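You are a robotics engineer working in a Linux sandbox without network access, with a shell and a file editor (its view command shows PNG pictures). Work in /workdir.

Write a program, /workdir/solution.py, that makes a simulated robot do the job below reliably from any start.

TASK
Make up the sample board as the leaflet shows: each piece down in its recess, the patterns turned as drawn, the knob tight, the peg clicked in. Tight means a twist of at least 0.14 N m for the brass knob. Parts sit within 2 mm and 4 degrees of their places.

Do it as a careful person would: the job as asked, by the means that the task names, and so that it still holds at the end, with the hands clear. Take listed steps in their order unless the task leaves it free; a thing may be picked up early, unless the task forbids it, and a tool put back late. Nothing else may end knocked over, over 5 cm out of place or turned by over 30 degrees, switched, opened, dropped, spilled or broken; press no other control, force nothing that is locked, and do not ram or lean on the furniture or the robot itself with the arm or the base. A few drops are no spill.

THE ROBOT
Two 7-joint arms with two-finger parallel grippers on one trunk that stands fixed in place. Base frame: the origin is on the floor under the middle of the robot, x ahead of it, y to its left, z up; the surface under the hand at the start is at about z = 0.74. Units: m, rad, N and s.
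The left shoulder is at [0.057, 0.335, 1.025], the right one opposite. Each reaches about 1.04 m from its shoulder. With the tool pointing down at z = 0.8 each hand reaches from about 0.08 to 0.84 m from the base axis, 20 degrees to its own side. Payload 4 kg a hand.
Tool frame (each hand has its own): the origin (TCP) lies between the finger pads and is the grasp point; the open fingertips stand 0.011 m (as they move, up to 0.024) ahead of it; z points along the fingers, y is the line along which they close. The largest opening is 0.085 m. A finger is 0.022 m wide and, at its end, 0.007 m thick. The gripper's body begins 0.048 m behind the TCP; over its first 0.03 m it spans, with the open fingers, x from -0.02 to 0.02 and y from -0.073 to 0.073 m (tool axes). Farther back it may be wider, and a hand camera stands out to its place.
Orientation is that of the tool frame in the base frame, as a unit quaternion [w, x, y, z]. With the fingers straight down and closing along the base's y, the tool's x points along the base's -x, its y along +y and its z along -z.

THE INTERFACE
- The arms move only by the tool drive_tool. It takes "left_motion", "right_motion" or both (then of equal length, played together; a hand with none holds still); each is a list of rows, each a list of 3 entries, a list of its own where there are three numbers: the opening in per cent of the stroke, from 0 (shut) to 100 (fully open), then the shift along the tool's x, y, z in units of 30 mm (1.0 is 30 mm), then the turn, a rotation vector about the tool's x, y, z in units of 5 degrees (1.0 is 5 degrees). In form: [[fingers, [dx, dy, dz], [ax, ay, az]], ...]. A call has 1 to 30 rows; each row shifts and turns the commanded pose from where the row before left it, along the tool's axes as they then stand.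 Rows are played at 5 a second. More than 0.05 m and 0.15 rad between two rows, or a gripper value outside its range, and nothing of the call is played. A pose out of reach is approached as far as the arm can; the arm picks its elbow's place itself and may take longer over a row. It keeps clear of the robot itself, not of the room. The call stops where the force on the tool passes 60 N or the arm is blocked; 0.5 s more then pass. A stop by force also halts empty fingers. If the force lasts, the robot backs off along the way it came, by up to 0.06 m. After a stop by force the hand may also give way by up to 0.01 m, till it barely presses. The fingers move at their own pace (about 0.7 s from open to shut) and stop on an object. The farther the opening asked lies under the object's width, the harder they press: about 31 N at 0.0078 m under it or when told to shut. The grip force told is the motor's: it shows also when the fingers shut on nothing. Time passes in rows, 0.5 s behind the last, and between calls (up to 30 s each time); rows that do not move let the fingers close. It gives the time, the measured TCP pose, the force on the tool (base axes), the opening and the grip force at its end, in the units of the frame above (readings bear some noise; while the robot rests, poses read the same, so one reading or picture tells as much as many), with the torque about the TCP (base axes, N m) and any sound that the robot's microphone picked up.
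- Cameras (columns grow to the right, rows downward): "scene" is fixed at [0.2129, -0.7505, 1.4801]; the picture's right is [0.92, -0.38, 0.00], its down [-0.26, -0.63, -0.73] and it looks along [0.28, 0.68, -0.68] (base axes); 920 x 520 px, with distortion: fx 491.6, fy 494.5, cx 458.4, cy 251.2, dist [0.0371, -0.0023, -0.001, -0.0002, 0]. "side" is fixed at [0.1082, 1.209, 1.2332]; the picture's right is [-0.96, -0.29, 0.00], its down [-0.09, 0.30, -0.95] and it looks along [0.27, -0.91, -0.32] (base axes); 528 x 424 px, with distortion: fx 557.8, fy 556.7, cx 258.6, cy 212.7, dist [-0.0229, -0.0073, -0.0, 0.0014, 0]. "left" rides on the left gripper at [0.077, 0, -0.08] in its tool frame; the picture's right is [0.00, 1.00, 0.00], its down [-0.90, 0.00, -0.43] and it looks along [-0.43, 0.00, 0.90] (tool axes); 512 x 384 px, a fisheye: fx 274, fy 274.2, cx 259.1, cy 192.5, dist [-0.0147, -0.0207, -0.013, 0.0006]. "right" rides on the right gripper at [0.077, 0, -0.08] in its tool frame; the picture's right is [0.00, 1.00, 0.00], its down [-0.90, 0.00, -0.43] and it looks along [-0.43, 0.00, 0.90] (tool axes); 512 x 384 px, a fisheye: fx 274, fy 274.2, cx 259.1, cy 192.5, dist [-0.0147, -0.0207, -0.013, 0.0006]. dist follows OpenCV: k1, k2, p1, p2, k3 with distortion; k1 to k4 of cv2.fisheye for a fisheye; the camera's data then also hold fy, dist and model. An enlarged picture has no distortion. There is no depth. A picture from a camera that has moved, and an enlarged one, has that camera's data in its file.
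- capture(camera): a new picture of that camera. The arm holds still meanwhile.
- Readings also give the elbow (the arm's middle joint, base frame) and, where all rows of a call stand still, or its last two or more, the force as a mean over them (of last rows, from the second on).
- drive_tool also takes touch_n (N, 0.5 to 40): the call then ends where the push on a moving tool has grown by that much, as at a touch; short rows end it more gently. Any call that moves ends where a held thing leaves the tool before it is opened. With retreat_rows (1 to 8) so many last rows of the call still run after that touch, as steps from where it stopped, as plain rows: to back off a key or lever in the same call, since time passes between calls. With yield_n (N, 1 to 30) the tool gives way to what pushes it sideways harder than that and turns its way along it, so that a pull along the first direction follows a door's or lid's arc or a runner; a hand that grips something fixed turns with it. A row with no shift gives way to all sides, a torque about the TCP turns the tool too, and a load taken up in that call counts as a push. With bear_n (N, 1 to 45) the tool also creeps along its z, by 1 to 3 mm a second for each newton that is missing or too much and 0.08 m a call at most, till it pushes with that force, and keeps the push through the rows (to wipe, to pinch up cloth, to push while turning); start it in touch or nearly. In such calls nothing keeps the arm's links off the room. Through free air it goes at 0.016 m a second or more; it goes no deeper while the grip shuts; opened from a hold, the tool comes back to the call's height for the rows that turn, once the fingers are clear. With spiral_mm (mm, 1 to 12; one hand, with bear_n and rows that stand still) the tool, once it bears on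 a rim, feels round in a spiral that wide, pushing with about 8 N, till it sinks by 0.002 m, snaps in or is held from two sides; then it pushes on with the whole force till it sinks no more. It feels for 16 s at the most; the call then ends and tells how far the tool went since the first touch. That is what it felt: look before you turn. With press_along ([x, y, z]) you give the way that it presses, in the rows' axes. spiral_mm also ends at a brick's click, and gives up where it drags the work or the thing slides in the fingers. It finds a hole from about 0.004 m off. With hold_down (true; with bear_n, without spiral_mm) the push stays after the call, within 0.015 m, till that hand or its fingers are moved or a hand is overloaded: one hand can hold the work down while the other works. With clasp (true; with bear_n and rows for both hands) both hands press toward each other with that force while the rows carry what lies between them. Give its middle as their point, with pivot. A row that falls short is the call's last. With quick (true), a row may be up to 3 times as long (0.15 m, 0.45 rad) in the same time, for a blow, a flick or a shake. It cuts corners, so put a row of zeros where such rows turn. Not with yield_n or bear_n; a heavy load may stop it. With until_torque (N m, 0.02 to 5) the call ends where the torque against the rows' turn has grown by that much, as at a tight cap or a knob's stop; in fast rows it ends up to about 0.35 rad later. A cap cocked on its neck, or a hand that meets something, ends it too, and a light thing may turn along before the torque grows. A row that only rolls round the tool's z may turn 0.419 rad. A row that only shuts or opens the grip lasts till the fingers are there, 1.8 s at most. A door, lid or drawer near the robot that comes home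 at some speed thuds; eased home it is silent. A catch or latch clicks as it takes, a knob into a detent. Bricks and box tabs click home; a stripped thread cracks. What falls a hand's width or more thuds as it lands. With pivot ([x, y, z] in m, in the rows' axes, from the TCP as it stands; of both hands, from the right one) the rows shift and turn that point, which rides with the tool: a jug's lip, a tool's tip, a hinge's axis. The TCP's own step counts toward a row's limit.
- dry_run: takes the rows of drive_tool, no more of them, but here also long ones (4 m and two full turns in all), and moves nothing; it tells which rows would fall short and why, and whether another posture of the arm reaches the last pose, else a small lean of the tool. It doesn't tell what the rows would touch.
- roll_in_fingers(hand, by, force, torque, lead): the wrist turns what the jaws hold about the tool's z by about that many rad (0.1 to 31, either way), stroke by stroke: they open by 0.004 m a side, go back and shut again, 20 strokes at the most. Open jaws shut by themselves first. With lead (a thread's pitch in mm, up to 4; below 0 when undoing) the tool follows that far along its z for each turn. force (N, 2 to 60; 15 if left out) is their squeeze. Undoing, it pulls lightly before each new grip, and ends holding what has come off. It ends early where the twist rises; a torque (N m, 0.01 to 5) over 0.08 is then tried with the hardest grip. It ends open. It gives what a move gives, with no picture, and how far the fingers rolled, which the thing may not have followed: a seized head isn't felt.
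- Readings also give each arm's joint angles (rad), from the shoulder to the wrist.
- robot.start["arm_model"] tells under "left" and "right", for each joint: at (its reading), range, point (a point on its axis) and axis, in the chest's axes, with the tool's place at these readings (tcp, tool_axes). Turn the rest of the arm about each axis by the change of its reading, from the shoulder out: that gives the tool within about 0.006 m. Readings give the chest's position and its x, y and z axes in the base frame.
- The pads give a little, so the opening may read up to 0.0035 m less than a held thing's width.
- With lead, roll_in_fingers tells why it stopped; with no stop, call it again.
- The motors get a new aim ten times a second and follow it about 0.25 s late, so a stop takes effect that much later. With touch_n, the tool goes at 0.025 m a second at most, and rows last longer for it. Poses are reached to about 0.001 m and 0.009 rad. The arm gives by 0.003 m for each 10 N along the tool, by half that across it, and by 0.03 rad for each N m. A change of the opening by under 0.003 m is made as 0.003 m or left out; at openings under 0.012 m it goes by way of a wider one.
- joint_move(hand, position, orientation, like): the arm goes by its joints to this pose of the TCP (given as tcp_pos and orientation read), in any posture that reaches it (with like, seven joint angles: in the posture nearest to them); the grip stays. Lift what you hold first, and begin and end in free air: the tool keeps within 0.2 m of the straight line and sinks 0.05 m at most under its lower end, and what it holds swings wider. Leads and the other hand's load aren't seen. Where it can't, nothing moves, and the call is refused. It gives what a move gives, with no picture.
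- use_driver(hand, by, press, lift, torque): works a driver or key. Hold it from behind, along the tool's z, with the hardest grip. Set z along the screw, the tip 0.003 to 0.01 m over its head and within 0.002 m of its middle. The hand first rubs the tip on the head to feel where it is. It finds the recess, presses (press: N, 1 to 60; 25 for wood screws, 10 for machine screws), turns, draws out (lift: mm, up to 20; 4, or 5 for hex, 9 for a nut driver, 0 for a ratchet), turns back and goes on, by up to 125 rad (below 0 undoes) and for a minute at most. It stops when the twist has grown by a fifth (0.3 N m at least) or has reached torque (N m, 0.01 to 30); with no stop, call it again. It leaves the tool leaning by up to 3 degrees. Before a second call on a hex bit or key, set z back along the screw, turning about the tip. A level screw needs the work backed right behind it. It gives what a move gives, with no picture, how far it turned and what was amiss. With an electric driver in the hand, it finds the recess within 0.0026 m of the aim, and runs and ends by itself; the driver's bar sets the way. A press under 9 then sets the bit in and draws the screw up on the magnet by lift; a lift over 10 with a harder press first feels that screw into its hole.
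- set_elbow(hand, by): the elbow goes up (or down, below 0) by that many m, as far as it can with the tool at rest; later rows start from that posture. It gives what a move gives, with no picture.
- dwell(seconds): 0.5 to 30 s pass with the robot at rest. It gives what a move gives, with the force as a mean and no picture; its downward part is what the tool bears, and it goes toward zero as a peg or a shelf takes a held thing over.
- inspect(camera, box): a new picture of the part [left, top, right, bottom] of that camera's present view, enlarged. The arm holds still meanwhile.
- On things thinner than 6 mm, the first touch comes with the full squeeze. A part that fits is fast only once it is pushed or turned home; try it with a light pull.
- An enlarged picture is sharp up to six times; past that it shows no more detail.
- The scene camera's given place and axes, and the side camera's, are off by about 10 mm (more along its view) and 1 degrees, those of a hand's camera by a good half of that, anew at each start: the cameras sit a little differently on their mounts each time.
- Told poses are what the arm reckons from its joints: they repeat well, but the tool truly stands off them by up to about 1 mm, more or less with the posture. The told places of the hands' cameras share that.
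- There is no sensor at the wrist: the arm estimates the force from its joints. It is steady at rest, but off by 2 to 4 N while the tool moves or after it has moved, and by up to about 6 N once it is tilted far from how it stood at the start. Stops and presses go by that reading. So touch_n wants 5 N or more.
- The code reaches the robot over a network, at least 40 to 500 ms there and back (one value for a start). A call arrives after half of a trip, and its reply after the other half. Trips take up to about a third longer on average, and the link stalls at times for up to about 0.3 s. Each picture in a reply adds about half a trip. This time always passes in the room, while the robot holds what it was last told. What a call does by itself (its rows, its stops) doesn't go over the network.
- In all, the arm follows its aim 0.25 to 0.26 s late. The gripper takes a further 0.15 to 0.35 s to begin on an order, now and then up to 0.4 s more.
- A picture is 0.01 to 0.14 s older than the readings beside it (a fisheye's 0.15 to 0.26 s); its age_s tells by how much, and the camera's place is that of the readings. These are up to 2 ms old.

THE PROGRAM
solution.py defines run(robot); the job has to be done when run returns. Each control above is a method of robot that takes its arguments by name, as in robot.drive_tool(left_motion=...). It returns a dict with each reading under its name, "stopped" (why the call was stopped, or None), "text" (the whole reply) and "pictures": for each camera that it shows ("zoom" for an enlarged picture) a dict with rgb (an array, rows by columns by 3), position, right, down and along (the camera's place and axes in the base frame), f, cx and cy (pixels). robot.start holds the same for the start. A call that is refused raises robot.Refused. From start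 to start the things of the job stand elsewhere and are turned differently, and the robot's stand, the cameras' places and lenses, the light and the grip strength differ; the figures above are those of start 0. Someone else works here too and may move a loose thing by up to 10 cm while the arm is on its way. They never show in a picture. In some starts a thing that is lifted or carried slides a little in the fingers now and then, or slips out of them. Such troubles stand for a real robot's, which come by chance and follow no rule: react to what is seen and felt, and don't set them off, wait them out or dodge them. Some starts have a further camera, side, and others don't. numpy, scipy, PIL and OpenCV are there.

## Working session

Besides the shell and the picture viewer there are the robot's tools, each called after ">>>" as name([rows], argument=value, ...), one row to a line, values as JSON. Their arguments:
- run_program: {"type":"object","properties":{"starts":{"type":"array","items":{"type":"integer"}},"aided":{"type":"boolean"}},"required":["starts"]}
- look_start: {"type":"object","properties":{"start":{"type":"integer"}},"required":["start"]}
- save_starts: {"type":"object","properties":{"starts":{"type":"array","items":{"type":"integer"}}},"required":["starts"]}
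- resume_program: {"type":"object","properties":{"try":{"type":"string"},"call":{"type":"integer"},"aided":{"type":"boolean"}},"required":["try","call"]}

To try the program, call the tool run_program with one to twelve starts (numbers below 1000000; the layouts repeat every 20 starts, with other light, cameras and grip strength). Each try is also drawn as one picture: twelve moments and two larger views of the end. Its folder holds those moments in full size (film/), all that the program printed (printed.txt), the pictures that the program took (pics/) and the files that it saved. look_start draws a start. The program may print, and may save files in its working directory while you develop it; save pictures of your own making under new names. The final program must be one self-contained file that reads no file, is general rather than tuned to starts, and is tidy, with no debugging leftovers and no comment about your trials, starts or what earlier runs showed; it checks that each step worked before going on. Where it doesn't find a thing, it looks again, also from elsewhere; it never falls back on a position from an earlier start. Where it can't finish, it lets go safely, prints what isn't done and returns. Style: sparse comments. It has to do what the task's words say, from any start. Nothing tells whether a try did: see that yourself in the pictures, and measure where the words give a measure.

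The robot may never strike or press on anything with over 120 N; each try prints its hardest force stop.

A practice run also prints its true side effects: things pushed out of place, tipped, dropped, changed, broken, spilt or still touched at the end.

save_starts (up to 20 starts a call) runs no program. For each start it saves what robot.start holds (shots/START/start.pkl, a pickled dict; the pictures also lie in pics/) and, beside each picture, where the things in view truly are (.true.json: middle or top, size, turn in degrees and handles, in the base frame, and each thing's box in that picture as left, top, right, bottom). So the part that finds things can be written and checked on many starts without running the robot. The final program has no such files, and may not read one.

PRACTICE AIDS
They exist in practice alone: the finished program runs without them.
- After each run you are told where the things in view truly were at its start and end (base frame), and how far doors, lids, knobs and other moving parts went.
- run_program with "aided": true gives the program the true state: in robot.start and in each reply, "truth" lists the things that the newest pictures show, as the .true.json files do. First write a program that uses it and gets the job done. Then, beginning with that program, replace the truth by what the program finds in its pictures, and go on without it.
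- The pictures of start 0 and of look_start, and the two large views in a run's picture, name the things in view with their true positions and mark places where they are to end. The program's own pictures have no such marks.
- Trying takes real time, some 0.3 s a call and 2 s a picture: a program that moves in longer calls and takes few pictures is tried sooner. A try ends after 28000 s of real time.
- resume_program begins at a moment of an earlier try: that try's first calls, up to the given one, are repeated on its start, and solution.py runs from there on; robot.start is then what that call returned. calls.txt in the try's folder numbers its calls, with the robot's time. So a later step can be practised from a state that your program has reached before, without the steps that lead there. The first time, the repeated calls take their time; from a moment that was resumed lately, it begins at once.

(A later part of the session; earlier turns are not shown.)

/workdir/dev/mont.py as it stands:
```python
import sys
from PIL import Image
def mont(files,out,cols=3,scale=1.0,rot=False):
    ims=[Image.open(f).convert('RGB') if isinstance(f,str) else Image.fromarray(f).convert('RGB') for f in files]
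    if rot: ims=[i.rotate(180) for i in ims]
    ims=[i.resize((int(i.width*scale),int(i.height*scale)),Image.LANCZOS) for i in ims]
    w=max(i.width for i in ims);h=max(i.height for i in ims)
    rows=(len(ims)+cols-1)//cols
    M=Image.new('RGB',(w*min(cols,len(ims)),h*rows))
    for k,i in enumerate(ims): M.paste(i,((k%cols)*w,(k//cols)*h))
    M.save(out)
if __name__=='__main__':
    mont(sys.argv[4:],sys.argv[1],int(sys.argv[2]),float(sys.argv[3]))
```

```bash
cd /workdir/dev && cat p7_job.py
```

```text
# ---------------------------------------------------------------- the job

def reconcile(sightings, guess, height):
    """The correction of a camera's mount, and the pose of the board, on which several sightings agree."""
    def misfit(x):
        correction, board = nudged(np.eye(4), x[:6]), nudged(guess, x[6:])
        errors = [apply(told @ correction @ seen, patch) - apply(board, patch) for told, seen, patch in sightings]
        return np.r_[np.ravel(errors) / MM, x[:6] / 0.02, (board[2, 3] - height) / 1e-5, board[:2, 2] / 1e-4]

    best = least_squares(misfit, np.zeros(12), x_scale=1e-3)
    note('reconcile', np.abs(best.fun[:-9]).max(), nudged(guess, best.x[6:])[:3, 3] / MM, best.x[:6] / MM)  #D
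    if np.abs(best.fun).max() > 2.5:
        raise Trouble("the board has been moved")
    return nudged(np.eye(4), best.x[:6]), nudged(guess, best.x[6:])


class Job:
    def __init__(self, robot):
        self.robot = robot
        self.hands = [Hand(robot, name) for name in ("left", "right")]
        self.steps = [[Slot(*entry) for entry in step] for step in STEPS]
        self.bench = Bench(shift(0.5, 0, 0.74 + BOARD_HEIGHT) @ turn(-90 * DEG * Z))
        self.unsure, self.doubted, self.setbacks = None, False, 0

    def park(self, hand):
        if not hand.parked:
            self.travel(hand, hand.over(hand.shoulder + hand.rest, np.clip(hand.last_joint, -2.5, 2.5)))
            hand.parked = True

    def use(self, hand):
        self.park(self.hands[hand is self.hands[0]])
        hand.parked = False

    def lifted(self, hand, T, like=()):
        """The pose, raised until the hand clears all parts in it, or in all the poses given."""
        low = min(lowest(hand.solids(P)) for P in like or [T])
        tops = [apply(part.T, part.shape.corners)[:, 2].max() for part in self.bench.loose]
        return shift(z=max(0, max([self.bench.board[2, 3] + 0.032] + tops) + 6 * MM - low)) @ T

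    def travel(self, hand, goal):
        """Takes the hand to a pose, over the parts and round the leaflet."""
        bench = self.bench
        hand.unwind()
        start, end = self.lifted(hand, hand.aim), self.lifted(hand, goal)
        first, options = len(hand.route([start])), []
        for back in (0, 0.05, 0.1, 0.15, 0.2):
            via = [shift(*-back * bench.board[:3, 1]) @ T for T in (start, end)]
            via = [hand.within_reach(self.lifted(hand, T, hand.route([start] + via)[first:]), 0.728) for T in via]
            room = min(gap(hand.solids(T), bench.leaflet) for T in hand.route([start] + via)[first:] + [end])
            options.append((back / 50 - room, back, via))
            if room > 0.015:
                break
        hand.move(start, *min(options)[2], end, goal)

    # ------------------------------------------------------------ getting to know the bench

    def seek_board(self):
        """Looks for the board from high above, and from elsewhere if need be; returns the picture that shows it."""
        bench = self.bench
        for aside in ((0, 0, 0), (-0.1, -0.12, 0), (-0.1, 0.12, 0), (0.08, 0, 0)):
            tag('seek')  #D
            view, = self.close_looks(bench.board[:3, 3] + aside, 0.25, 1)
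            T, support = bench.find_board(view, 0.22, 40)
            note('seek', support, (T - bench.board)[:3, 3] / MM); keep(board=T)  #D
            if support > 0.55:
                bench.move_board(T)
                return view
        raise Trouble("the board was not found")

    def sight_board(self, hand, stances):
        """Sights the board from the next stance that shows it.

        Returns the camera's told pose, the board's pose in the camera's frame, and a patch of the board in view."""
        bench = self.bench
        middle = bench.board[:3, 3] + 0.04 * unit((hand.shoulder - bench.board[:3, 3]) * (1, 1, 0))
        for roll, dx, dy in stances:
            hand.width = STROKE
            hand.move(hand.over(middle + (0.055 * dx, 0.055 * dy * hand.side, 0.13), hand.side * roll * DEG))
            tag('cal')  #D
            view = hand.look(apply(hand.at, 0.13 * Z), 0.11)
            T, support = bench.find_board(view, 0.035, 2)
            keep(board=T)  #D
            if support > 0.8:
                points = raster(T, 0.13, 0.13, 5 * MM)
                hand.greys.append(sample(view.rgb, view.project(points))[view.sees(points)])
                return view.tool @ MOUNT, inv(view.T) @ T, apply(inv(T), hand.at[:3, 3]) * (1, 1, 0) + slab(120, 120, 0)
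        raise Trouble("the board is not where it was")

    def calibrate(self, hand):
        """Finds how the hand's camera sits on its mount, and where exactly the board is."""
        bench = self.bench
        self.use(hand)
        stances = iter(((-135, -1, -1), (-45, 1, 1), (45, -1, 1), (135, 1, -1), (90, 0, 0), (0, -1, 0)))
        sightings = [self.sight_board(hand, stances) for _ in range(3)]
        _, board = reconcile(sightings, bench.board, bench.board[2, 3])
        spot = apply(board, (-0.08 * hand.side, -0.079, tip_length(0)))
        touch = tool_pose(spot, heading(-hand.side * board[:3, 0]))
        hand.width = 0
        hand.move(backed(touch, 0.06), backed(touch, 0.018))
        felt = hand.feel(backed(touch, -0.012))
        height = hand.at[2, 3] - tip_length(0)
        hand.move(backed(touch, 0.08))
        if not felt:
            raise Trouble("the board was not felt")
        hand.correction, bench.board = reconcile(sightings + [self.sight_board(hand, stances)], board, height)

    def sweep(self, hand, spread=1.0):
        """Pictures of the hand's side of the table."""
        self.use(hand)
        hand.width, views = STROKE, []
        for dx, dy in ((0.11, 0.24), (0, 0.24), (-0.11, 0.24), (-0.11, 0.42), (0, 0.42), (0.11, 0.42)):
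            place = self.bench.board[:3, 3] + (dx * spread, (0.33 + (dy - 0.33) * spread ** 2) * hand.side, 0.26)
            self.travel(hand, hand.over(place, -hand.side * 150 * DEG / spread))
            views.append(hand.look(apply(hand.at, (-0.01, 0, 0.26)), 0.2))
        return views

    def close_looks(self, place, radius, count=2):
        """Pictures of a place from near by and from different sides."""
        hand = min(self.hands, key=lambda h: norm(h.shoulder - place) + 0.08 * h.parked)
        self.use(hand)
        hand.width, views, facings = STROKE, [], []
        for _ in range(count):
            options = []
            for facing, higher in itertools.product(np.arange(0, 360, 15) * DEG, (0, 0.06, 0.15)):
                wish = tool_pose(place + 0.025 * compass(facing) + (0.04 + radius + higher) * Z, facing)
                tool = hand.within_reach(wish)
                cost = (min(hand.strain(tool), 20) + (norm((tool - wish)[:3, 3]) + higher) / 0.03
                        + abs(hand.posture(tool)[2] - hand.last_joint) / 3
                        + sum(3 * max(0, 1.9 - abs(wrap(facing - f))) for f in facings))
                options.append((cost, tool, facing))
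            choice = cheapest(options, lambda T, _: 0 if gap(hand.solids(T), self.bench.leaflet) > 0.012 else np.inf)
            if not choice:
                raise Trouble("the leaflet is in the way")
            facings.append(choice[1])
            self.travel(hand, choice[0])
            views.append(hand.look(place, radius))
        return views

    def locate(self, kind, place):
        """Looks closely for a part at a place, in any stance; tells whether it is there."""
        tag('locate', kind=kind, place=place)  #D
        radius, count, enough = (0.05, 2, 0.42) if kind in LYING else (0.075, 3, 0.55)
        part, support = self.bench.find_in_any_stance(kind, place, self.close_looks(place, radius, count), 0.024)
        if part: note('  locate', kind, support, part.place / MM, tilt(part.T) / DEG, (part.place - place) / MM); keep(fit=part.T)  #D
        if support > enough:
            self.bench.loose.append(part)
        return support > enough

    def take_stock(self, plans, views):
        self.bench.find_slabs(plans, views)
        for kind in self.bench.missing()[::-1]:
            if kind != "trim":
                any(self.locate(kind, place) for place in self.bench.leads(kind, plans[0], views))
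        note('missing', self.bench.missing())  #D

    def explore(self):
        views, boards = [], []
        self.seek_board()
        for hand in sorted(self.hands, key=lambda h: h.parked):
            if not self.attempt(self.calibrate, hand):
                self.seek_board()
                self.calibrate(hand)
            views += self.sweep(hand)
            boards.append(self.bench.board)
        plan = Plan(views, boards[0], 0.62, 0.36)
        self.bench.find_leaflet(plan, views)
        self.bench.find_mats(plan, boards)
        self.take_stock([plan], views)

    def search_near(self, place):
        frame = shift(*place[:2], self.bench.board[2, 3])
        if BOARD.distance(apply(inv(self.bench.board), frame[:3, 3])) < 0.02:
            self.seek_board()
        tag('near', place=place)  #D
        views = self.close_looks(frame[:3, 3], 0.16, 3)
        self.take_stock([Plan(views, shift(z=higher) @ frame, 0.22, 0.22) for higher in (0, STACKED)], views)

    def search_table(self, spread):
        views, board = [self.seek_board()], self.bench.board
        tag('table')  #D
        views += self.close_looks(board[:3, 3], 0.18)
        for hand in sorted(self.hands, key=lambda h: h.parked):
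            views += self.sweep(hand, spread)
        self.take_stock([Plan(views, board, 0.75, 0.4), Plan(views, shift(z=STACKED) @ board, 0.2, 0.2)], views)

    # ------------------------------------------------------------ moving parts

    def pick(self, hand, part, hold):
        bench, place = self.bench, part.place
        self.use(hand)
        hand.tried.append(hold)
        note('PICK', hand.name, part.kind, place / MM, 'lean', hold.lean, hold.cost)  #D
        hand.width = crowding(bench, part, part.T @ hold.T, hold.width, PICK_SPARES)[1]
        self.travel(hand, backed(part.T @ hold.T, 0.05))
        tag('pick', kind=part.kind, T=part.T)  #D
        if not bench.refind(part, hand.look(place, 0.03 + part.shape.size.max() / 2)):
            raise Trouble(f"the {part.kind} is no longer where it was", place)
        grip = part.T @ hold.T
        tightness, opening = crowding(bench, part, shift(z=0.5 * MM) @ grip, hold.width, PICK_SPARES)
        if tightness == np.inf:
            raise Trouble(f"the {part.kind} needs another hold")
        hand.width = opening
        hand.move(backed(grip, 0.035))
        touched = hand.feel(grip, force=8, step=5 * MM)
        if norm((hand.at - grip)[:3, 3]) < (2 if touched else 3) * MM:
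            hand.grip(hold.width - 9 * MM)
        note(' grip', touched, hand.opening / MM, hand.force, (hand.at - grip)[:3, 3] / MM, tightness)  #D
        if not -4.5 * MM < hand.opening - hold.width < 2.5 * MM:
            hand.grip(opening)
            hand.move(backed(grip, 0.05))
            bench.loose.remove(part)
            raise Trouble(f"the fingers did not get hold of the {part.kind}", place)
        bench.loose.remove(part)
        hand.part, hand.hold, hand.grasp = part, hold, hold.squared(inv(hand.at) @ part.T)
        for listener in self.hands:
            listener.heard = ""

    def see_held(self, hand, radius, lower=0.0):
        """Looks how the part sits in the fingers; returns the picture and the part's pose in it.

        lower: how much lower than it looks the part has been felt to hang."""
        shape = hand.part.shape
        tag('hover', kind=hand.part.kind, T=hand.at @ hand.grasp)  #D
        view = hand.look(apply(hand.at, hand.grasp[:3, 3] + radius / 4 * X), radius)
        # Against a fitted part, the held one's edges are lost.
        view.blockers += placed(self.bench.fitted) if hand.part.flat else []
        slips = [shift(dx * MM, 0, dz * MM) @ turn(angle * DEG * Y) for dx in (0, 5, -5) for dz in (0, 4)
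                 for angle in ((0, 3, -3) if shape is TRIM else (0,))]
        starts = [view.tool @ slip @ hand.grasp for slip in slips]
        # The pads keep a flat part lined up, but now and then it pivots between them.
        slacks = [(0.02, 0.5 * MM, 0.02, 0.005, pivot, 0.01) for pivot in (0.5, 0.008)] if hand.part.flat else [FREE]
        fits = [best_fit(shape, starts, [view], (4, 3, 2, 1.5), (1.2, 1, 1), slack, axes=view.tool) for slack in slacks]
        (T, support), (square, square_support) = fits[0], fits[-1]
        if support - square_support < (0.1 if norm(rotvec(T @ inv(square))) > 3 * DEG else -0.03):
            T, support = square, square_support
        sight = view.eye - T[:3, 3]
        T = shift(*sight * (EDGE_SHRINK * hand.part.flat - lower / sight[2])) @ T
        change = inv(view.tool) @ T; keep(fit=T)  #D
        note(' held', support, (change - hand.grasp)[:3, 3] / MM, rotvec(change @ inv(hand.grasp)) / DEG)  #D
        if support > 0.35:
            hand.grasp = inv(view.tool) @ T
        return view, view.tool @ hand.grasp

    def set_down(self, hand, T):
        part = hand.part
        note('SET DOWN', part.kind, T[:3, 3] / MM, tilt(T) / DEG)  #D
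        self.travel(hand, shift(z=0.025) @ T @ hand.hold.T)
        self.see_held(hand, 0.03 + part.shape.size.max() / 2)
        goal = T @ inv(hand.grasp)
        hand.move(shift(z=0.015) @ goal)
        hand.feel(shift(z=-0.015) @ goal)
        note(' touch', (hand.at - goal)[:3, 3] / MM)  #D
        hand.let_go()
        self.unsure = T[:3, 3]
        hand.rise(0.05)
        if part.flat:
            self.bench.loose.append(Part(part.kind, T))
        if part.flat or self.locate(part.kind, T[:3, 3]):
            self.unsure = None

    def line_up(self, hand, seat, lower):
        """Brings the held part over its seat; returns the board's pose as seen together with the part."""
        bench, part = self.bench, hand.part
        self.travel(hand, self.lifted(hand, bench.board @ seat @ inv(hand.grasp)))
        view, held = self.see_held(hand, 0.085 if part.flat else 0.045, lower)
        board, support = bench.board_in(view, [(part.shape, held)])
        note(' board', support, (board - bench.board)[:3, 3] / MM, rotvec(board @ inv(bench.board)) / MM); keep(board=board)  #D
        if not part.flat:
            shape, at = LANDMARKS[part.kind]
            slack = (2 * MM, 2 * MM) + (1e-5,) * 4
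            T, found = fit(shape, board @ at, [view], (3, 2, 1.5, 1, 1), slack, [(part.shape, held)])
            note(' landmark', found, (T - board @ at)[:3, 3] / MM); keep(board=T @ inv(at))  #D
            board, support = T @ inv(at), max(support, found)
        if support < (0.3 if self.doubted else 0.55):
            self.doubted = True
            raise Trouble(f"the place for the {part.kind} is not where it was", apply(bench.board, seat[:3, 3]))
        return board

    def insert(self, hand, seat):
        """Lowers the held part until it has found its way in; returns its seat as seen."""
        part, lower = hand.part, 0.0
        rim, entered, force = FITS.get(part.kind, FITS["flat"])
        for attempt in range(4):
            seen = self.line_up(hand, seat, lower) @ seat
            home = seen @ inv(hand.grasp)
            if crowding(self.bench, part, shift(z=2.5 * MM) @ home, hand.hold.width, (2,))[0] == np.inf:
                raise Trouble(f"the {part.kind} has slid too far in the fingers", home[:3, 3])
            hand.move(shift(z=rim + 0.009) @ home)
            hand.feel(shift(z=entered - 9 * MM) @ home, force=force)
            note(' touch', (hand.at - home)[:3, 3] / MM, rotvec(hand.at @ inv(home)) / DEG, hand.force)  #D
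            if hand.at[2, 3] - home[2, 3] > entered and attempt > 0:
                hand.feel_round(force)
                note(' spiral', (hand.at - home)[:3, 3] / MM, rotvec(hand.at @ inv(home)) / DEG, hand.force)  #D
            if hand.at[2, 3] - home[2, 3] < entered:
                return seen
            if attempt == 0 and MM < (early := hand.at[2, 3] - home[2, 3] - rim) < 5 * MM:
                lower = early
        raise Trouble(f"the {part.kind} does not go in", home[:3, 3])

    def poise(self, place, width):
        """Brings the handiest hand upright over a place; returns it and its pose at that place."""
        options = [(hand.strain(tool) + hand.parked + abs(hand.posture(tool)[2] - hand.last_joint) / 3, hand, tool)
                   for hand in self.hands for tool in (tool_pose(place, a * DEG) for a in range(0, 360, 30))]
        choice = cheapest(options, lambda _, tool: crowding(self.bench, None, tool, width, (1,))[0])
        if not choice:
            raise Trouble("there is no room for the fingers")
        hand, tool = choice
        self.use(hand)
        hand.width = width
        self.travel(hand, backed(tool, 0.015))
        return choice

    def tighten(self, seat, hand, tool):
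        """Screws the knob down the stud; tells whether it is tight. A knob that binds early is undone a turn."""
        shape, tight = SHAPES["knob"], False
        for _ in range(10):
            tag('screw', kind='knob', T=seat)  #D
            view = hand.look(seat[:3, 3], 0.045)
            starts = [shift(z=height * MM) @ seat for height in (0, 3, 6, 9)]
            T, support = best_fit(shape, starts, [view], (3, 2, 1.5), (1.2, 1, 1), (MM, MM, 0.01, 0.1, 0.1, 0.1))
            height = T[2, 3] - seat[2, 3]
            note(' screw', support, (T - seat)[:3, 3] / MM, tilt(T) / DEG, tight); keep(fit=T)  #D
            if support < 0.4 or tight and height < 2 * MM:
                return tight
            hand.move(shift(z=height) @ tool)
            if tight:
                hand.roll(-1, 2 * TIGHT)
            tight = hand.roll(2, TIGHT)
        return False

    def clicked(self):
        return any(sound in hand.heard for hand in self.hands for sound in ("snap", "click"))

    def click(self, seat):
        """Presses on the peg's head with shut fingers; tells whether it clicked."""
        hand, tool = self.poise(seat[:3, 3] + (SHAPES["peg"].size[2] / 2 + tip_length(0)) * Z, 0)
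        hand.feel(backed(tool, -0.022), backed(tool, 0.01), force=32)
        note(' pressed', (hand.at - tool)[:3, 3] / MM, hand.heard)  #D
        hand.rise(0.05)
        return self.clicked()

    def feels_down(self, part):
        """Touches a flat part near two opposite corners; tells whether neither stands proud."""
        half = part.shape.size / 2
        for sign in (1, -1):
            spot = apply(part.T, np.r_[sign * np.maximum(half[:2] - 12 * MM, 0), half[2]])
            hand, tool = self.poise(spot + (RECESS_DEPTH / 2 + tip_length(0)) * Z, 0)
            touched = hand.feel(backed(tool, -8 * MM))
            note(' probe', touched, (hand.at - tool)[2, 3] / MM + 2.5)  #D
            down = touched and hand.at[2, 3] < tool[2, 3]
            hand.rise(0.03)
            if not down:
                return False
        return True

    def is_seated(self, part, views=None):
        """Whether the part lies down in its place, as these views show or else closer ones or a touch."""
        tag('check', kind=part.kind, T=part.T)  #D
        looks = views or self.close_looks(part.place, 0.04 + part.shape.size.max() / 2)
        T, support = best_fit(part.shape, [part.T], looks, (4, 3, 2, 1.5), (1.2, 1, 1),
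                              (2 * MM, 2 * MM, 5 * MM, 0.2, 0.2, 0.05), placed(self.bench.parts(but=part)))
        off = apply(T, part.shape.corners) - apply(part.T, part.shape.corners)
        note(' seated', support, off.mean(0) / MM, off[:, 2].max() / MM, tilt(T) / DEG, part.shows_in(looks)); keep(fit=T)  #D
        there = support > 0.4 and norm(off.mean(0)[:2]) < 4.5 * MM and part.shows_in(looks)
        low = off[:, 2].max() < (4.2 if part.kind == "peg" else 2.8) * MM and np.ptp(off[:, 2]) < 2 * MM
        # The trim is too narrow for a picture to tell its slope.
        if there and low and part.shape is not TRIM:
            return True
        return self.is_seated(part) if views else there and part.flat and self.feels_down(part)

    def sign_off(self, slot, part, tight, views=None):
        """Counts a part as fitted once it is down in its place and fast."""
        if not self.is_seated(part, views):
            raise Trouble(f"the {part.kind} is not down in its place", part.place)
        if not (part.flat or tight or part.kind == "peg" and (self.clicked() or self.click(part.T))):
            raise Trouble(f"the {part.kind} is not fast", part.place)
        slot.part, self.unsure, self.doubted, self.setbacks = part, None, False, 0
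        self.bench.fitted.append(part)
        for hand in self.hands:
            hand.tried.clear()

    def fit_part(self, hand, slot, seat):
        part = Part(slot.kind, self.bench.board @ seat)
        seen = self.insert(hand, seat)
        doubtful = part.flat and (hand.at @ hand.grasp)[2, 3] > seen[2, 3] + 1.6 * MM
        hand.let_go()
        self.unsure = part.place
        tight = part.kind == "knob" and self.tighten(seen, hand, seen @ hand.hold.T)
        hand.rise(0.05)
        tag('check', kind=part.kind, T=part.T)  #D
        views = None if doubtful else [hand.look(part.place, 0.04 + part.shape.size.max() / 2)]
        self.sign_off(slot, part, tight, views)

    def adopt(self, slot, found, seat):
        """Finishes a part that was found in its place already."""
        part, tight = Part(slot.kind, self.bench.board @ seat), False
        note('ADOPT', part.kind)  #D
        self.bench.loose.remove(found)
        self.unsure, slot.adoptions = part.place, slot.adoptions + 1
        if part.kind == "knob":
            upright = next(hold for hold in HOLDS["knob"] if hold.final)
            hand, tool = self.poise((part.T @ upright.T)[:3, 3], upright.width + 12 * MM)
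            tight = self.tighten(part.T, hand, tool)
            hand.rise(0.05)
        self.sign_off(slot, part, tight)

    # ------------------------------------------------------------ the steps

    def advance(self, slots, idle):
        """Makes one move toward filling one of the slots."""
        bench, kind = self.bench, slots[0].kind
        planner = Planner(bench, self.hands, slots)
        if holding := [hand for hand in self.hands if hand.part]:
            self.put_aside(holding[0], planner)
        elif self.setbacks > 3:
            self.setbacks, bench.loose = 0, [part for part in bench.loose if not part.flat and part.kind != kind]
            self.search_table(1)
        elif self.unsure is not None:
            place, self.unsure = self.unsure, None
            self.search_near(place)
            if bench.missing():
                self.search_table(1)
        elif not any(part.kind == kind for part in bench.loose):
            self.search_table(1 + 0.15 * ((idle + 1) % 4))
        elif lodged := planner.lodged():
            self.adopt(*lodged)
        elif not (self.act(planner) or self.act(Planner(bench, self.hands, slots, daring=True))):
            part = next(part for part in bench.loose if part.kind == kind)
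            bench.loose.remove(part)
            raise Trouble(f"the {kind} cannot be taken hold of", part.place)

    def act(self, planner):
        """Fits a part, or else prepares for that; tells whether either could be planned."""
        if choice := planner.direct():
            hand, part, hold, slot, seat = choice
            self.pick(hand, part, hold)
            self.fit_part(hand, slot, seat)
        elif choice := planner.preparation():
            part, hand, hold, T = choice
            self.pick(hand, part, hold)
            self.set_down(hand, T)
        return bool(choice)

    def put_aside(self, hand, planner):
        choice = planner.detour(hand.part, [(0, hand, hand.hold)])
        self.set_down(hand, choice[2] if choice else hand.part.T)

    def attempt(self, action, *arguments):
        """Carries an action out; tells whether it went without trouble."""
        try:
            action(*arguments)
            return True
        except (Trouble, self.robot.Refused) as trouble:
            note('TROUBLE', trouble)  #D
            print(f"Setback: {trouble}")
            self.setbacks += 1
            if getattr(trouble, "place", None) is not None:
                self.unsure = trouble.place
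            return False

    def fill(self, slots):
        """Fills slots of one kind, for as long as there is progress."""
        idle = 0
        while (empty := [slot for slot in slots if not slot.part]) and idle < 30:
            self.attempt(self.advance, empty, idle)
            idle = 0 if any(slot.part for slot in empty) else idle + 1

    def review(self, slots):
        """Looks over the board and takes note of any part that is no longer in its place."""
        bench = self.bench
        views = [self.seek_board()]
        for slot in slots:
            if slot.part and not (slot.part.flat and slot.part.shows_in(views) or self.is_seated(slot.part)):
                print(f"Setback: the {slot.kind} has left its place")
                bench.fitted.remove(slot.part)
                self.unsure, slot.part = slot.part.place, None

    def complete(self, slots):
        for _ in range(3):
            for _, group in itertools.groupby(slots, key=lambda slot: slot.kind):
                self.fill(list(group))
            if not all(slot.part for slot in slots):
                break
            if self.attempt(self.review, slots) and all(slot.part for slot in slots):
                return True
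        return False

    def withdraw(self, hand):
        """Puts down what the hand may still hold where it came from, and takes the hand out of the way."""
        if hand.part:
            self.set_down(hand, hand.part.T)
        self.park(hand)

    def work(self):
        slots, done = [], any(self.attempt(self.explore) for _ in range(3))
        for step in self.steps:
            if ONLY: step = [slot for slot in step if slot.kind in ONLY]  #D
            slots += step
            if not step: continue  #D
            done = done and self.complete(slots)
        for hand in 2 * sorted(self.hands, key=lambda h: not h.part):
            self.attempt(self.withdraw, hand)
        left = [slot.kind for slot in slots if not slot.part]
        left = [f"{left.count(kind)} x {kind}" for kind in dict.fromkeys(left)] or ["the last check"]
        print("The sample board is made up." if done else f"Not done: {', '.join(left)}.")


def run(robot):
    job = Job(robot)
    JOBS.append(job)  #D
    job.work()
```

```bash
cd /workdir/runs/027_start147 && awk '{ if ($1+0>=860 && $1+0<=1000) print }' notes.txt | cut -c1-220 | head -50; cat /workdir/dev/show.py
```

```text
  866 seek 0.78 [-0.1  0.8  0.6]
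  914   found patterned tile [ 417.9 -319.7  755.4] 0.36
  914   found patterned tile [ 520.8 -393.6  755.2] 0.24
  914   found yellow sample [637.9 -30.2 763.2] 7.44
  914   found wood sample [ 601.7 -424.9  756. ] 0.47
  914   found patterned tile [511.1 122.9 755.4] 0.36
  914   found patterned tile [392.3 230.7 755.5] 0.12
  914   found marble sample [ 576.9 -281.8  756. ] 0.20
  914   found orange sample [568.2 393.3 753.1] 14.99
  914 missing []
  946 seek 0.72 [-0.4 -0.9  0.5]
  962 missing []
  967 PICK right yellow sample [637.9 -30.2 763.2] lean 0 0.00
  973  refind 0.93 [ 0.3 -0.2 -0.2] 7.44 7.92
  980  grip False 40.00 [ 2.3 -0.5  2.6] [ 0.1 -0.6 -0.3] 0.00
  982  held 0.91 [-0.  -0.1  0.2] [-0.   0.5  0.3]
  982  board 0.96 [0.1 0.5 0.6] [ 0.7 -1.3  0.6]
  987  touch [-0.7 -0.   0. ] [-0.  -0.1  0.2] [ 1.7 -1.   1.1]
  991  seated 0.92 [-0.7 -1.1  0.7] 3.01 4.34 True
  999  seated 0.92 [-0.6  0.3  1. ] 1.11 0.30 True
# usage: show.py run:t[,t..][:crop] ...
exec(open('/workdir/dev/lib.py').read())
ims=[];N=int(__import__("os").environ.get("N",380))
for a in sys.argv[1:]:
    a=a.split(':');V,_=load(glob.glob(f'/workdir/runs/{a[0]}')[0])
    for t in a[1].split(','):
        v=min(V,key=lambda v:abs(v.e['time']-float(t)))
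        items=([(SHAPES[v.e['kind']],v.e['fit'])] if 'fit' in v.e and 'kind' in v.e else [])+([(RIMS,v.e['board'],(0,255,0)),(STUD,v.e['board']@STUD_PLACE,(0,255,0))] if 'board' in v.e else [])
        im=draw(v,items,k=2)
        if len(a)>2:
            c=v.project(v.e['fit'][:3,3])*2 if 'fit' in v.e else v.extent*1.;w=int(v.f*2*float(a[2]));im=cv2.getRectSubPix(im,(w,w),(float(c[0]),float(c[1])))
        im=cv2.resize(im,(N,N),interpolation=cv2.INTER_AREA);cv2.putText(im,'%s %.0f'%(v.e['tag'],v.e['time']),(4,14),0,.5,(255,0,255));ims.append(im)
while len(ims)>4 and len(ims)%4: ims.append(ims[0]*0)
cv2.imwrite('/tmp/a.png',np.vstack([np.hstack(ims[i:i+4]) for i in range(0,len(ims),4)])[...,::-1])
```

```bash
cd /workdir/dev && export OMP_NUM_THREADS=1 OPENBLAS_NUM_THREADS=1 && cat lib.py debug.py; N=500 python3 show.py '027_start147:598,602,607,973'
```

```text
import glob,sys,pickle,json,time
for _f in sorted(glob.glob('/workdir/dev/p[0-9]*_*.py')): exec(compile(open(_f).read(),_f,'exec'))
STANCE=[]
note=lambda *a:None
keep=tag=lambda *a,**k:None
sys.path.insert(0,'/workdir/dev')
from mont import mont
np.set_printoptions(precision=2,suppress=True,linewidth=170)
def truth(s):
    seen={}
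    for f in glob.glob(f'/workdir/shots/{s%20}/pics/*.true.json'):
        for t in json.load(open(f))['things']: seen[(t['name'],tuple(t['centre']))]=t
    return list(seen.values())
def draw(view,items,im=None,k=1):
    im=cv2.resize(view.rgb,None,fx=k,fy=k,interpolation=cv2.INTER_CUBIC) if im is None else im
    for it in items:
        shape,T=it[:2];col=it[2] if len(it)>2 else (255,0,0)
        p,_=shape.edges(apply(inv(T),view.eye))
        for u,v in (view.project(apply(T,p))+.5)*k-.5:
            if 0<=u<im.shape[1]-1 and 0<=v<im.shape[0]-1: cv2.circle(im,(int(round(u)),int(round(v))),1 if k>1 or view.f>600 else 0,col,-1)
    return im
def load(folder):
    LOG,extra=pickle.load(open(folder+'/log.pkl','rb'))
    N={k.split()[0]:k for k in SHAPES};n=lambda k:N[k.split()[0]]
    for e in LOG:
        if 'kind' in e: e['kind']=n(e['kind'])
        if e.get('bench'): e['bench']=(*e['bench'][:3],*[[(n(k),T) for k,T in l] for l in e['bench'][3:]])
    fs=sorted(glob.glob(folder+'/pics/*zoom.png'),key=lambda f:int(f.split('/')[-1].split('_')[0]));out=[]
    for e,f in zip(LOG,fs):
        c=json.load(open(f[:-3]+'json'));c['rgb']=cv2.imread(f)[...,::-1].copy()
        v=View(c,e.get('gain',1.));v.tool=e['tool'];v.T=v.tool@MOUNT@e['correction'];v.blockers=hand_solids(v.tool,e['opening']);v.e=e;v.file=f;out.append(v)
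    return out,extra
def survey(s):
    return load(glob.glob(f'/workdir/runs/00[567]_start{s}')[0])
def crop(view,items,half=55,k=2.5):
    im=draw(view,items,k=k);c=np.round(view.project(items[0][1][:3,3])*k).astype(int);h=int(half*k)
    return cv2.getRectSubPix(im,(2*h,2*h),(float(c[0]),float(c[1])))
def balanced(s):
    V,B=survey(s)
    for h in B:
        if h not in('left','right'): continue
        P=raster(B[h],.13,.13,.005)
        g=0.37*255/np.median(np.vstack([sample(v.rgb,v.project(P))[v.sees(P)] for v in V if v.e['tag']=='cal' and v.e['hand']==h]),axis=0)
        for v in V:
            if v.e['hand']==h: v.gain=g
    return V,B
def planpic(plan,bench):
    im=np.clip(cv2.cvtColor(plan.lab,cv2.COLOR_Lab2RGB)*290,0,255).astype('u1')
    px=lambda P:(apply(inv(plan.frame),P)[...,:2]/plan.step+np.array(plan.seen.shape[::-1])//2).round().astype(np.int32)
    for sh,T in bench.solids():
        for part in sh.parts: cv2.polylines(im,[cv2.convexHull(px(apply(T,part)))],True,(255,0,0))
    for p in bench.loose:
        if p.kind=='patterned': cv2.circle(im,tuple(px(apply(p.T,(.02,.02,0)))),3,(0,0,255),-1)
    im=im[::-1].copy()
    for p in bench.loose:
        u,v=px(p.place);cv2.putText(im,p.kind[:2]+'%d'%(tilt(p.T)/DEG),(u-14,len(im)-v+4),0,.38,(0,0,200) if p.kind!='peg' else (0,255,255))
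    return im
def bench(s):
    B,m,l,p=pickle.load(open(f'/tmp/bench{s}.pkl','rb'));b=Bench(B);b.mats=[(Slab(*z/MM,spacing=.01),T) for z,T in m];b.leaflet=[(LEAFLET,T) for T in l];b.loose=[Part({k.split()[0]:k for k in SHAPES}[q[0]],q[1]) for q in p];return b
def bench_of(v):
    B,m,l,p,f=v.e['bench'];b=Bench(B);b.mats=[(Slab(*z/MM,spacing=.01),T) for z,T in m];b.leaflet=[(LEAFLET,T) for T in l];b.loose=[Part(*q) for q in p];b.fitted=[Part(*q) for q in f];return b
def view_of(e,f):
    N={k.split()[0]:k for k in SHAPES};n=lambda k:N[k.split()[0]]
    if e.get('bench'): e['bench']=(*e['bench'][:3],*[[(n(k),T) for k,T in l] for l in e['bench'][3:]])
    c=json.load(open(f[:-3]+'json'));c['rgb']=cv2.imread(f)[...,::-1].copy()
    v=View(c,e.get('gain',1.));v.tool=e['tool'];v.T=v.tool@MOUNT@e['correction'];v.blockers=hand_solids(v.tool,e['opening']);v.e=e;v.file=f
    return v


import pickle, time, traceback
np.set_printoptions(precision=1, suppress=True, linewidth=200)
LOG, JOBS, TAG, NOTES = [], [], {}, []
CLOCK = [0.0]
ONLY = None
STANCE = []
def note(*items):
    NOTES.append('%5.0f ' % CLOCK[0] + ' '.join('%.2f' % i if isinstance(i, (float, np.floating)) else str(i) for i in items))
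def tag(name, **more):
    TAG.clear(); TAG.update(more, tag=name)
def keep(**more):
    LOG[-1].update(more)
_look, _read, _run = Hand.look, Hand.read, run
def look(self, point, radius):
    v = _look(self, point, radius)
    b = JOBS[0].bench
    LOG.append(dict(TAG, hand=self.name, tool=v.tool, opening=self.opening, correction=self.correction, gain=v.gain, time=CLOCK[0],
                    bench=b and (b.board, [(m.size, T) for m, T in b.mats], [T for _, T in b.leaflet], [(p.kind, p.T) for p in b.loose], [(p.kind, p.T) for p in b.fitted])))
    return v
def read(self, reply):
    _read(self, reply); CLOCK[0] = reply['time_s']
    JOINTS.append([CLOCK[0], self.side, *self.joints])
    lines = [l for l in reply['text'].splitlines() if not l.startswith(('left_', 'right_', 'chest', 'time_s', 'left joints', 'right joints'))]
    text = ' / '.join(lines)
    if 'changed by as much' in text: text = text.replace(reply['stopped'] or '', 'TOUCH')
    if text and CLOCK[0] > 0: TEXTS.append('%5.0f ' % CLOCK[0] + text)
TEXTS, JOINTS = [], []
Hand.look, Hand.read = look, read
def run(robot):
    t0 = time.process_time()
    try:
        _run(robot)
    except Exception:
        print(traceback.format_exc()[-700:])
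    finally:
        print('sim %.0f cpu %.0f' % (CLOCK[0], time.process_time() - t0))
        pickle.dump((LOG, None), open('log.pkl', 'wb'))
        np.save('joints.npy', np.array(JOINTS))
        open('notes.txt', 'w').write('\n'.join(NOTES) + '\n')
        open('texts.txt', 'w').write('\n'.join(TEXTS) + '\n')
```

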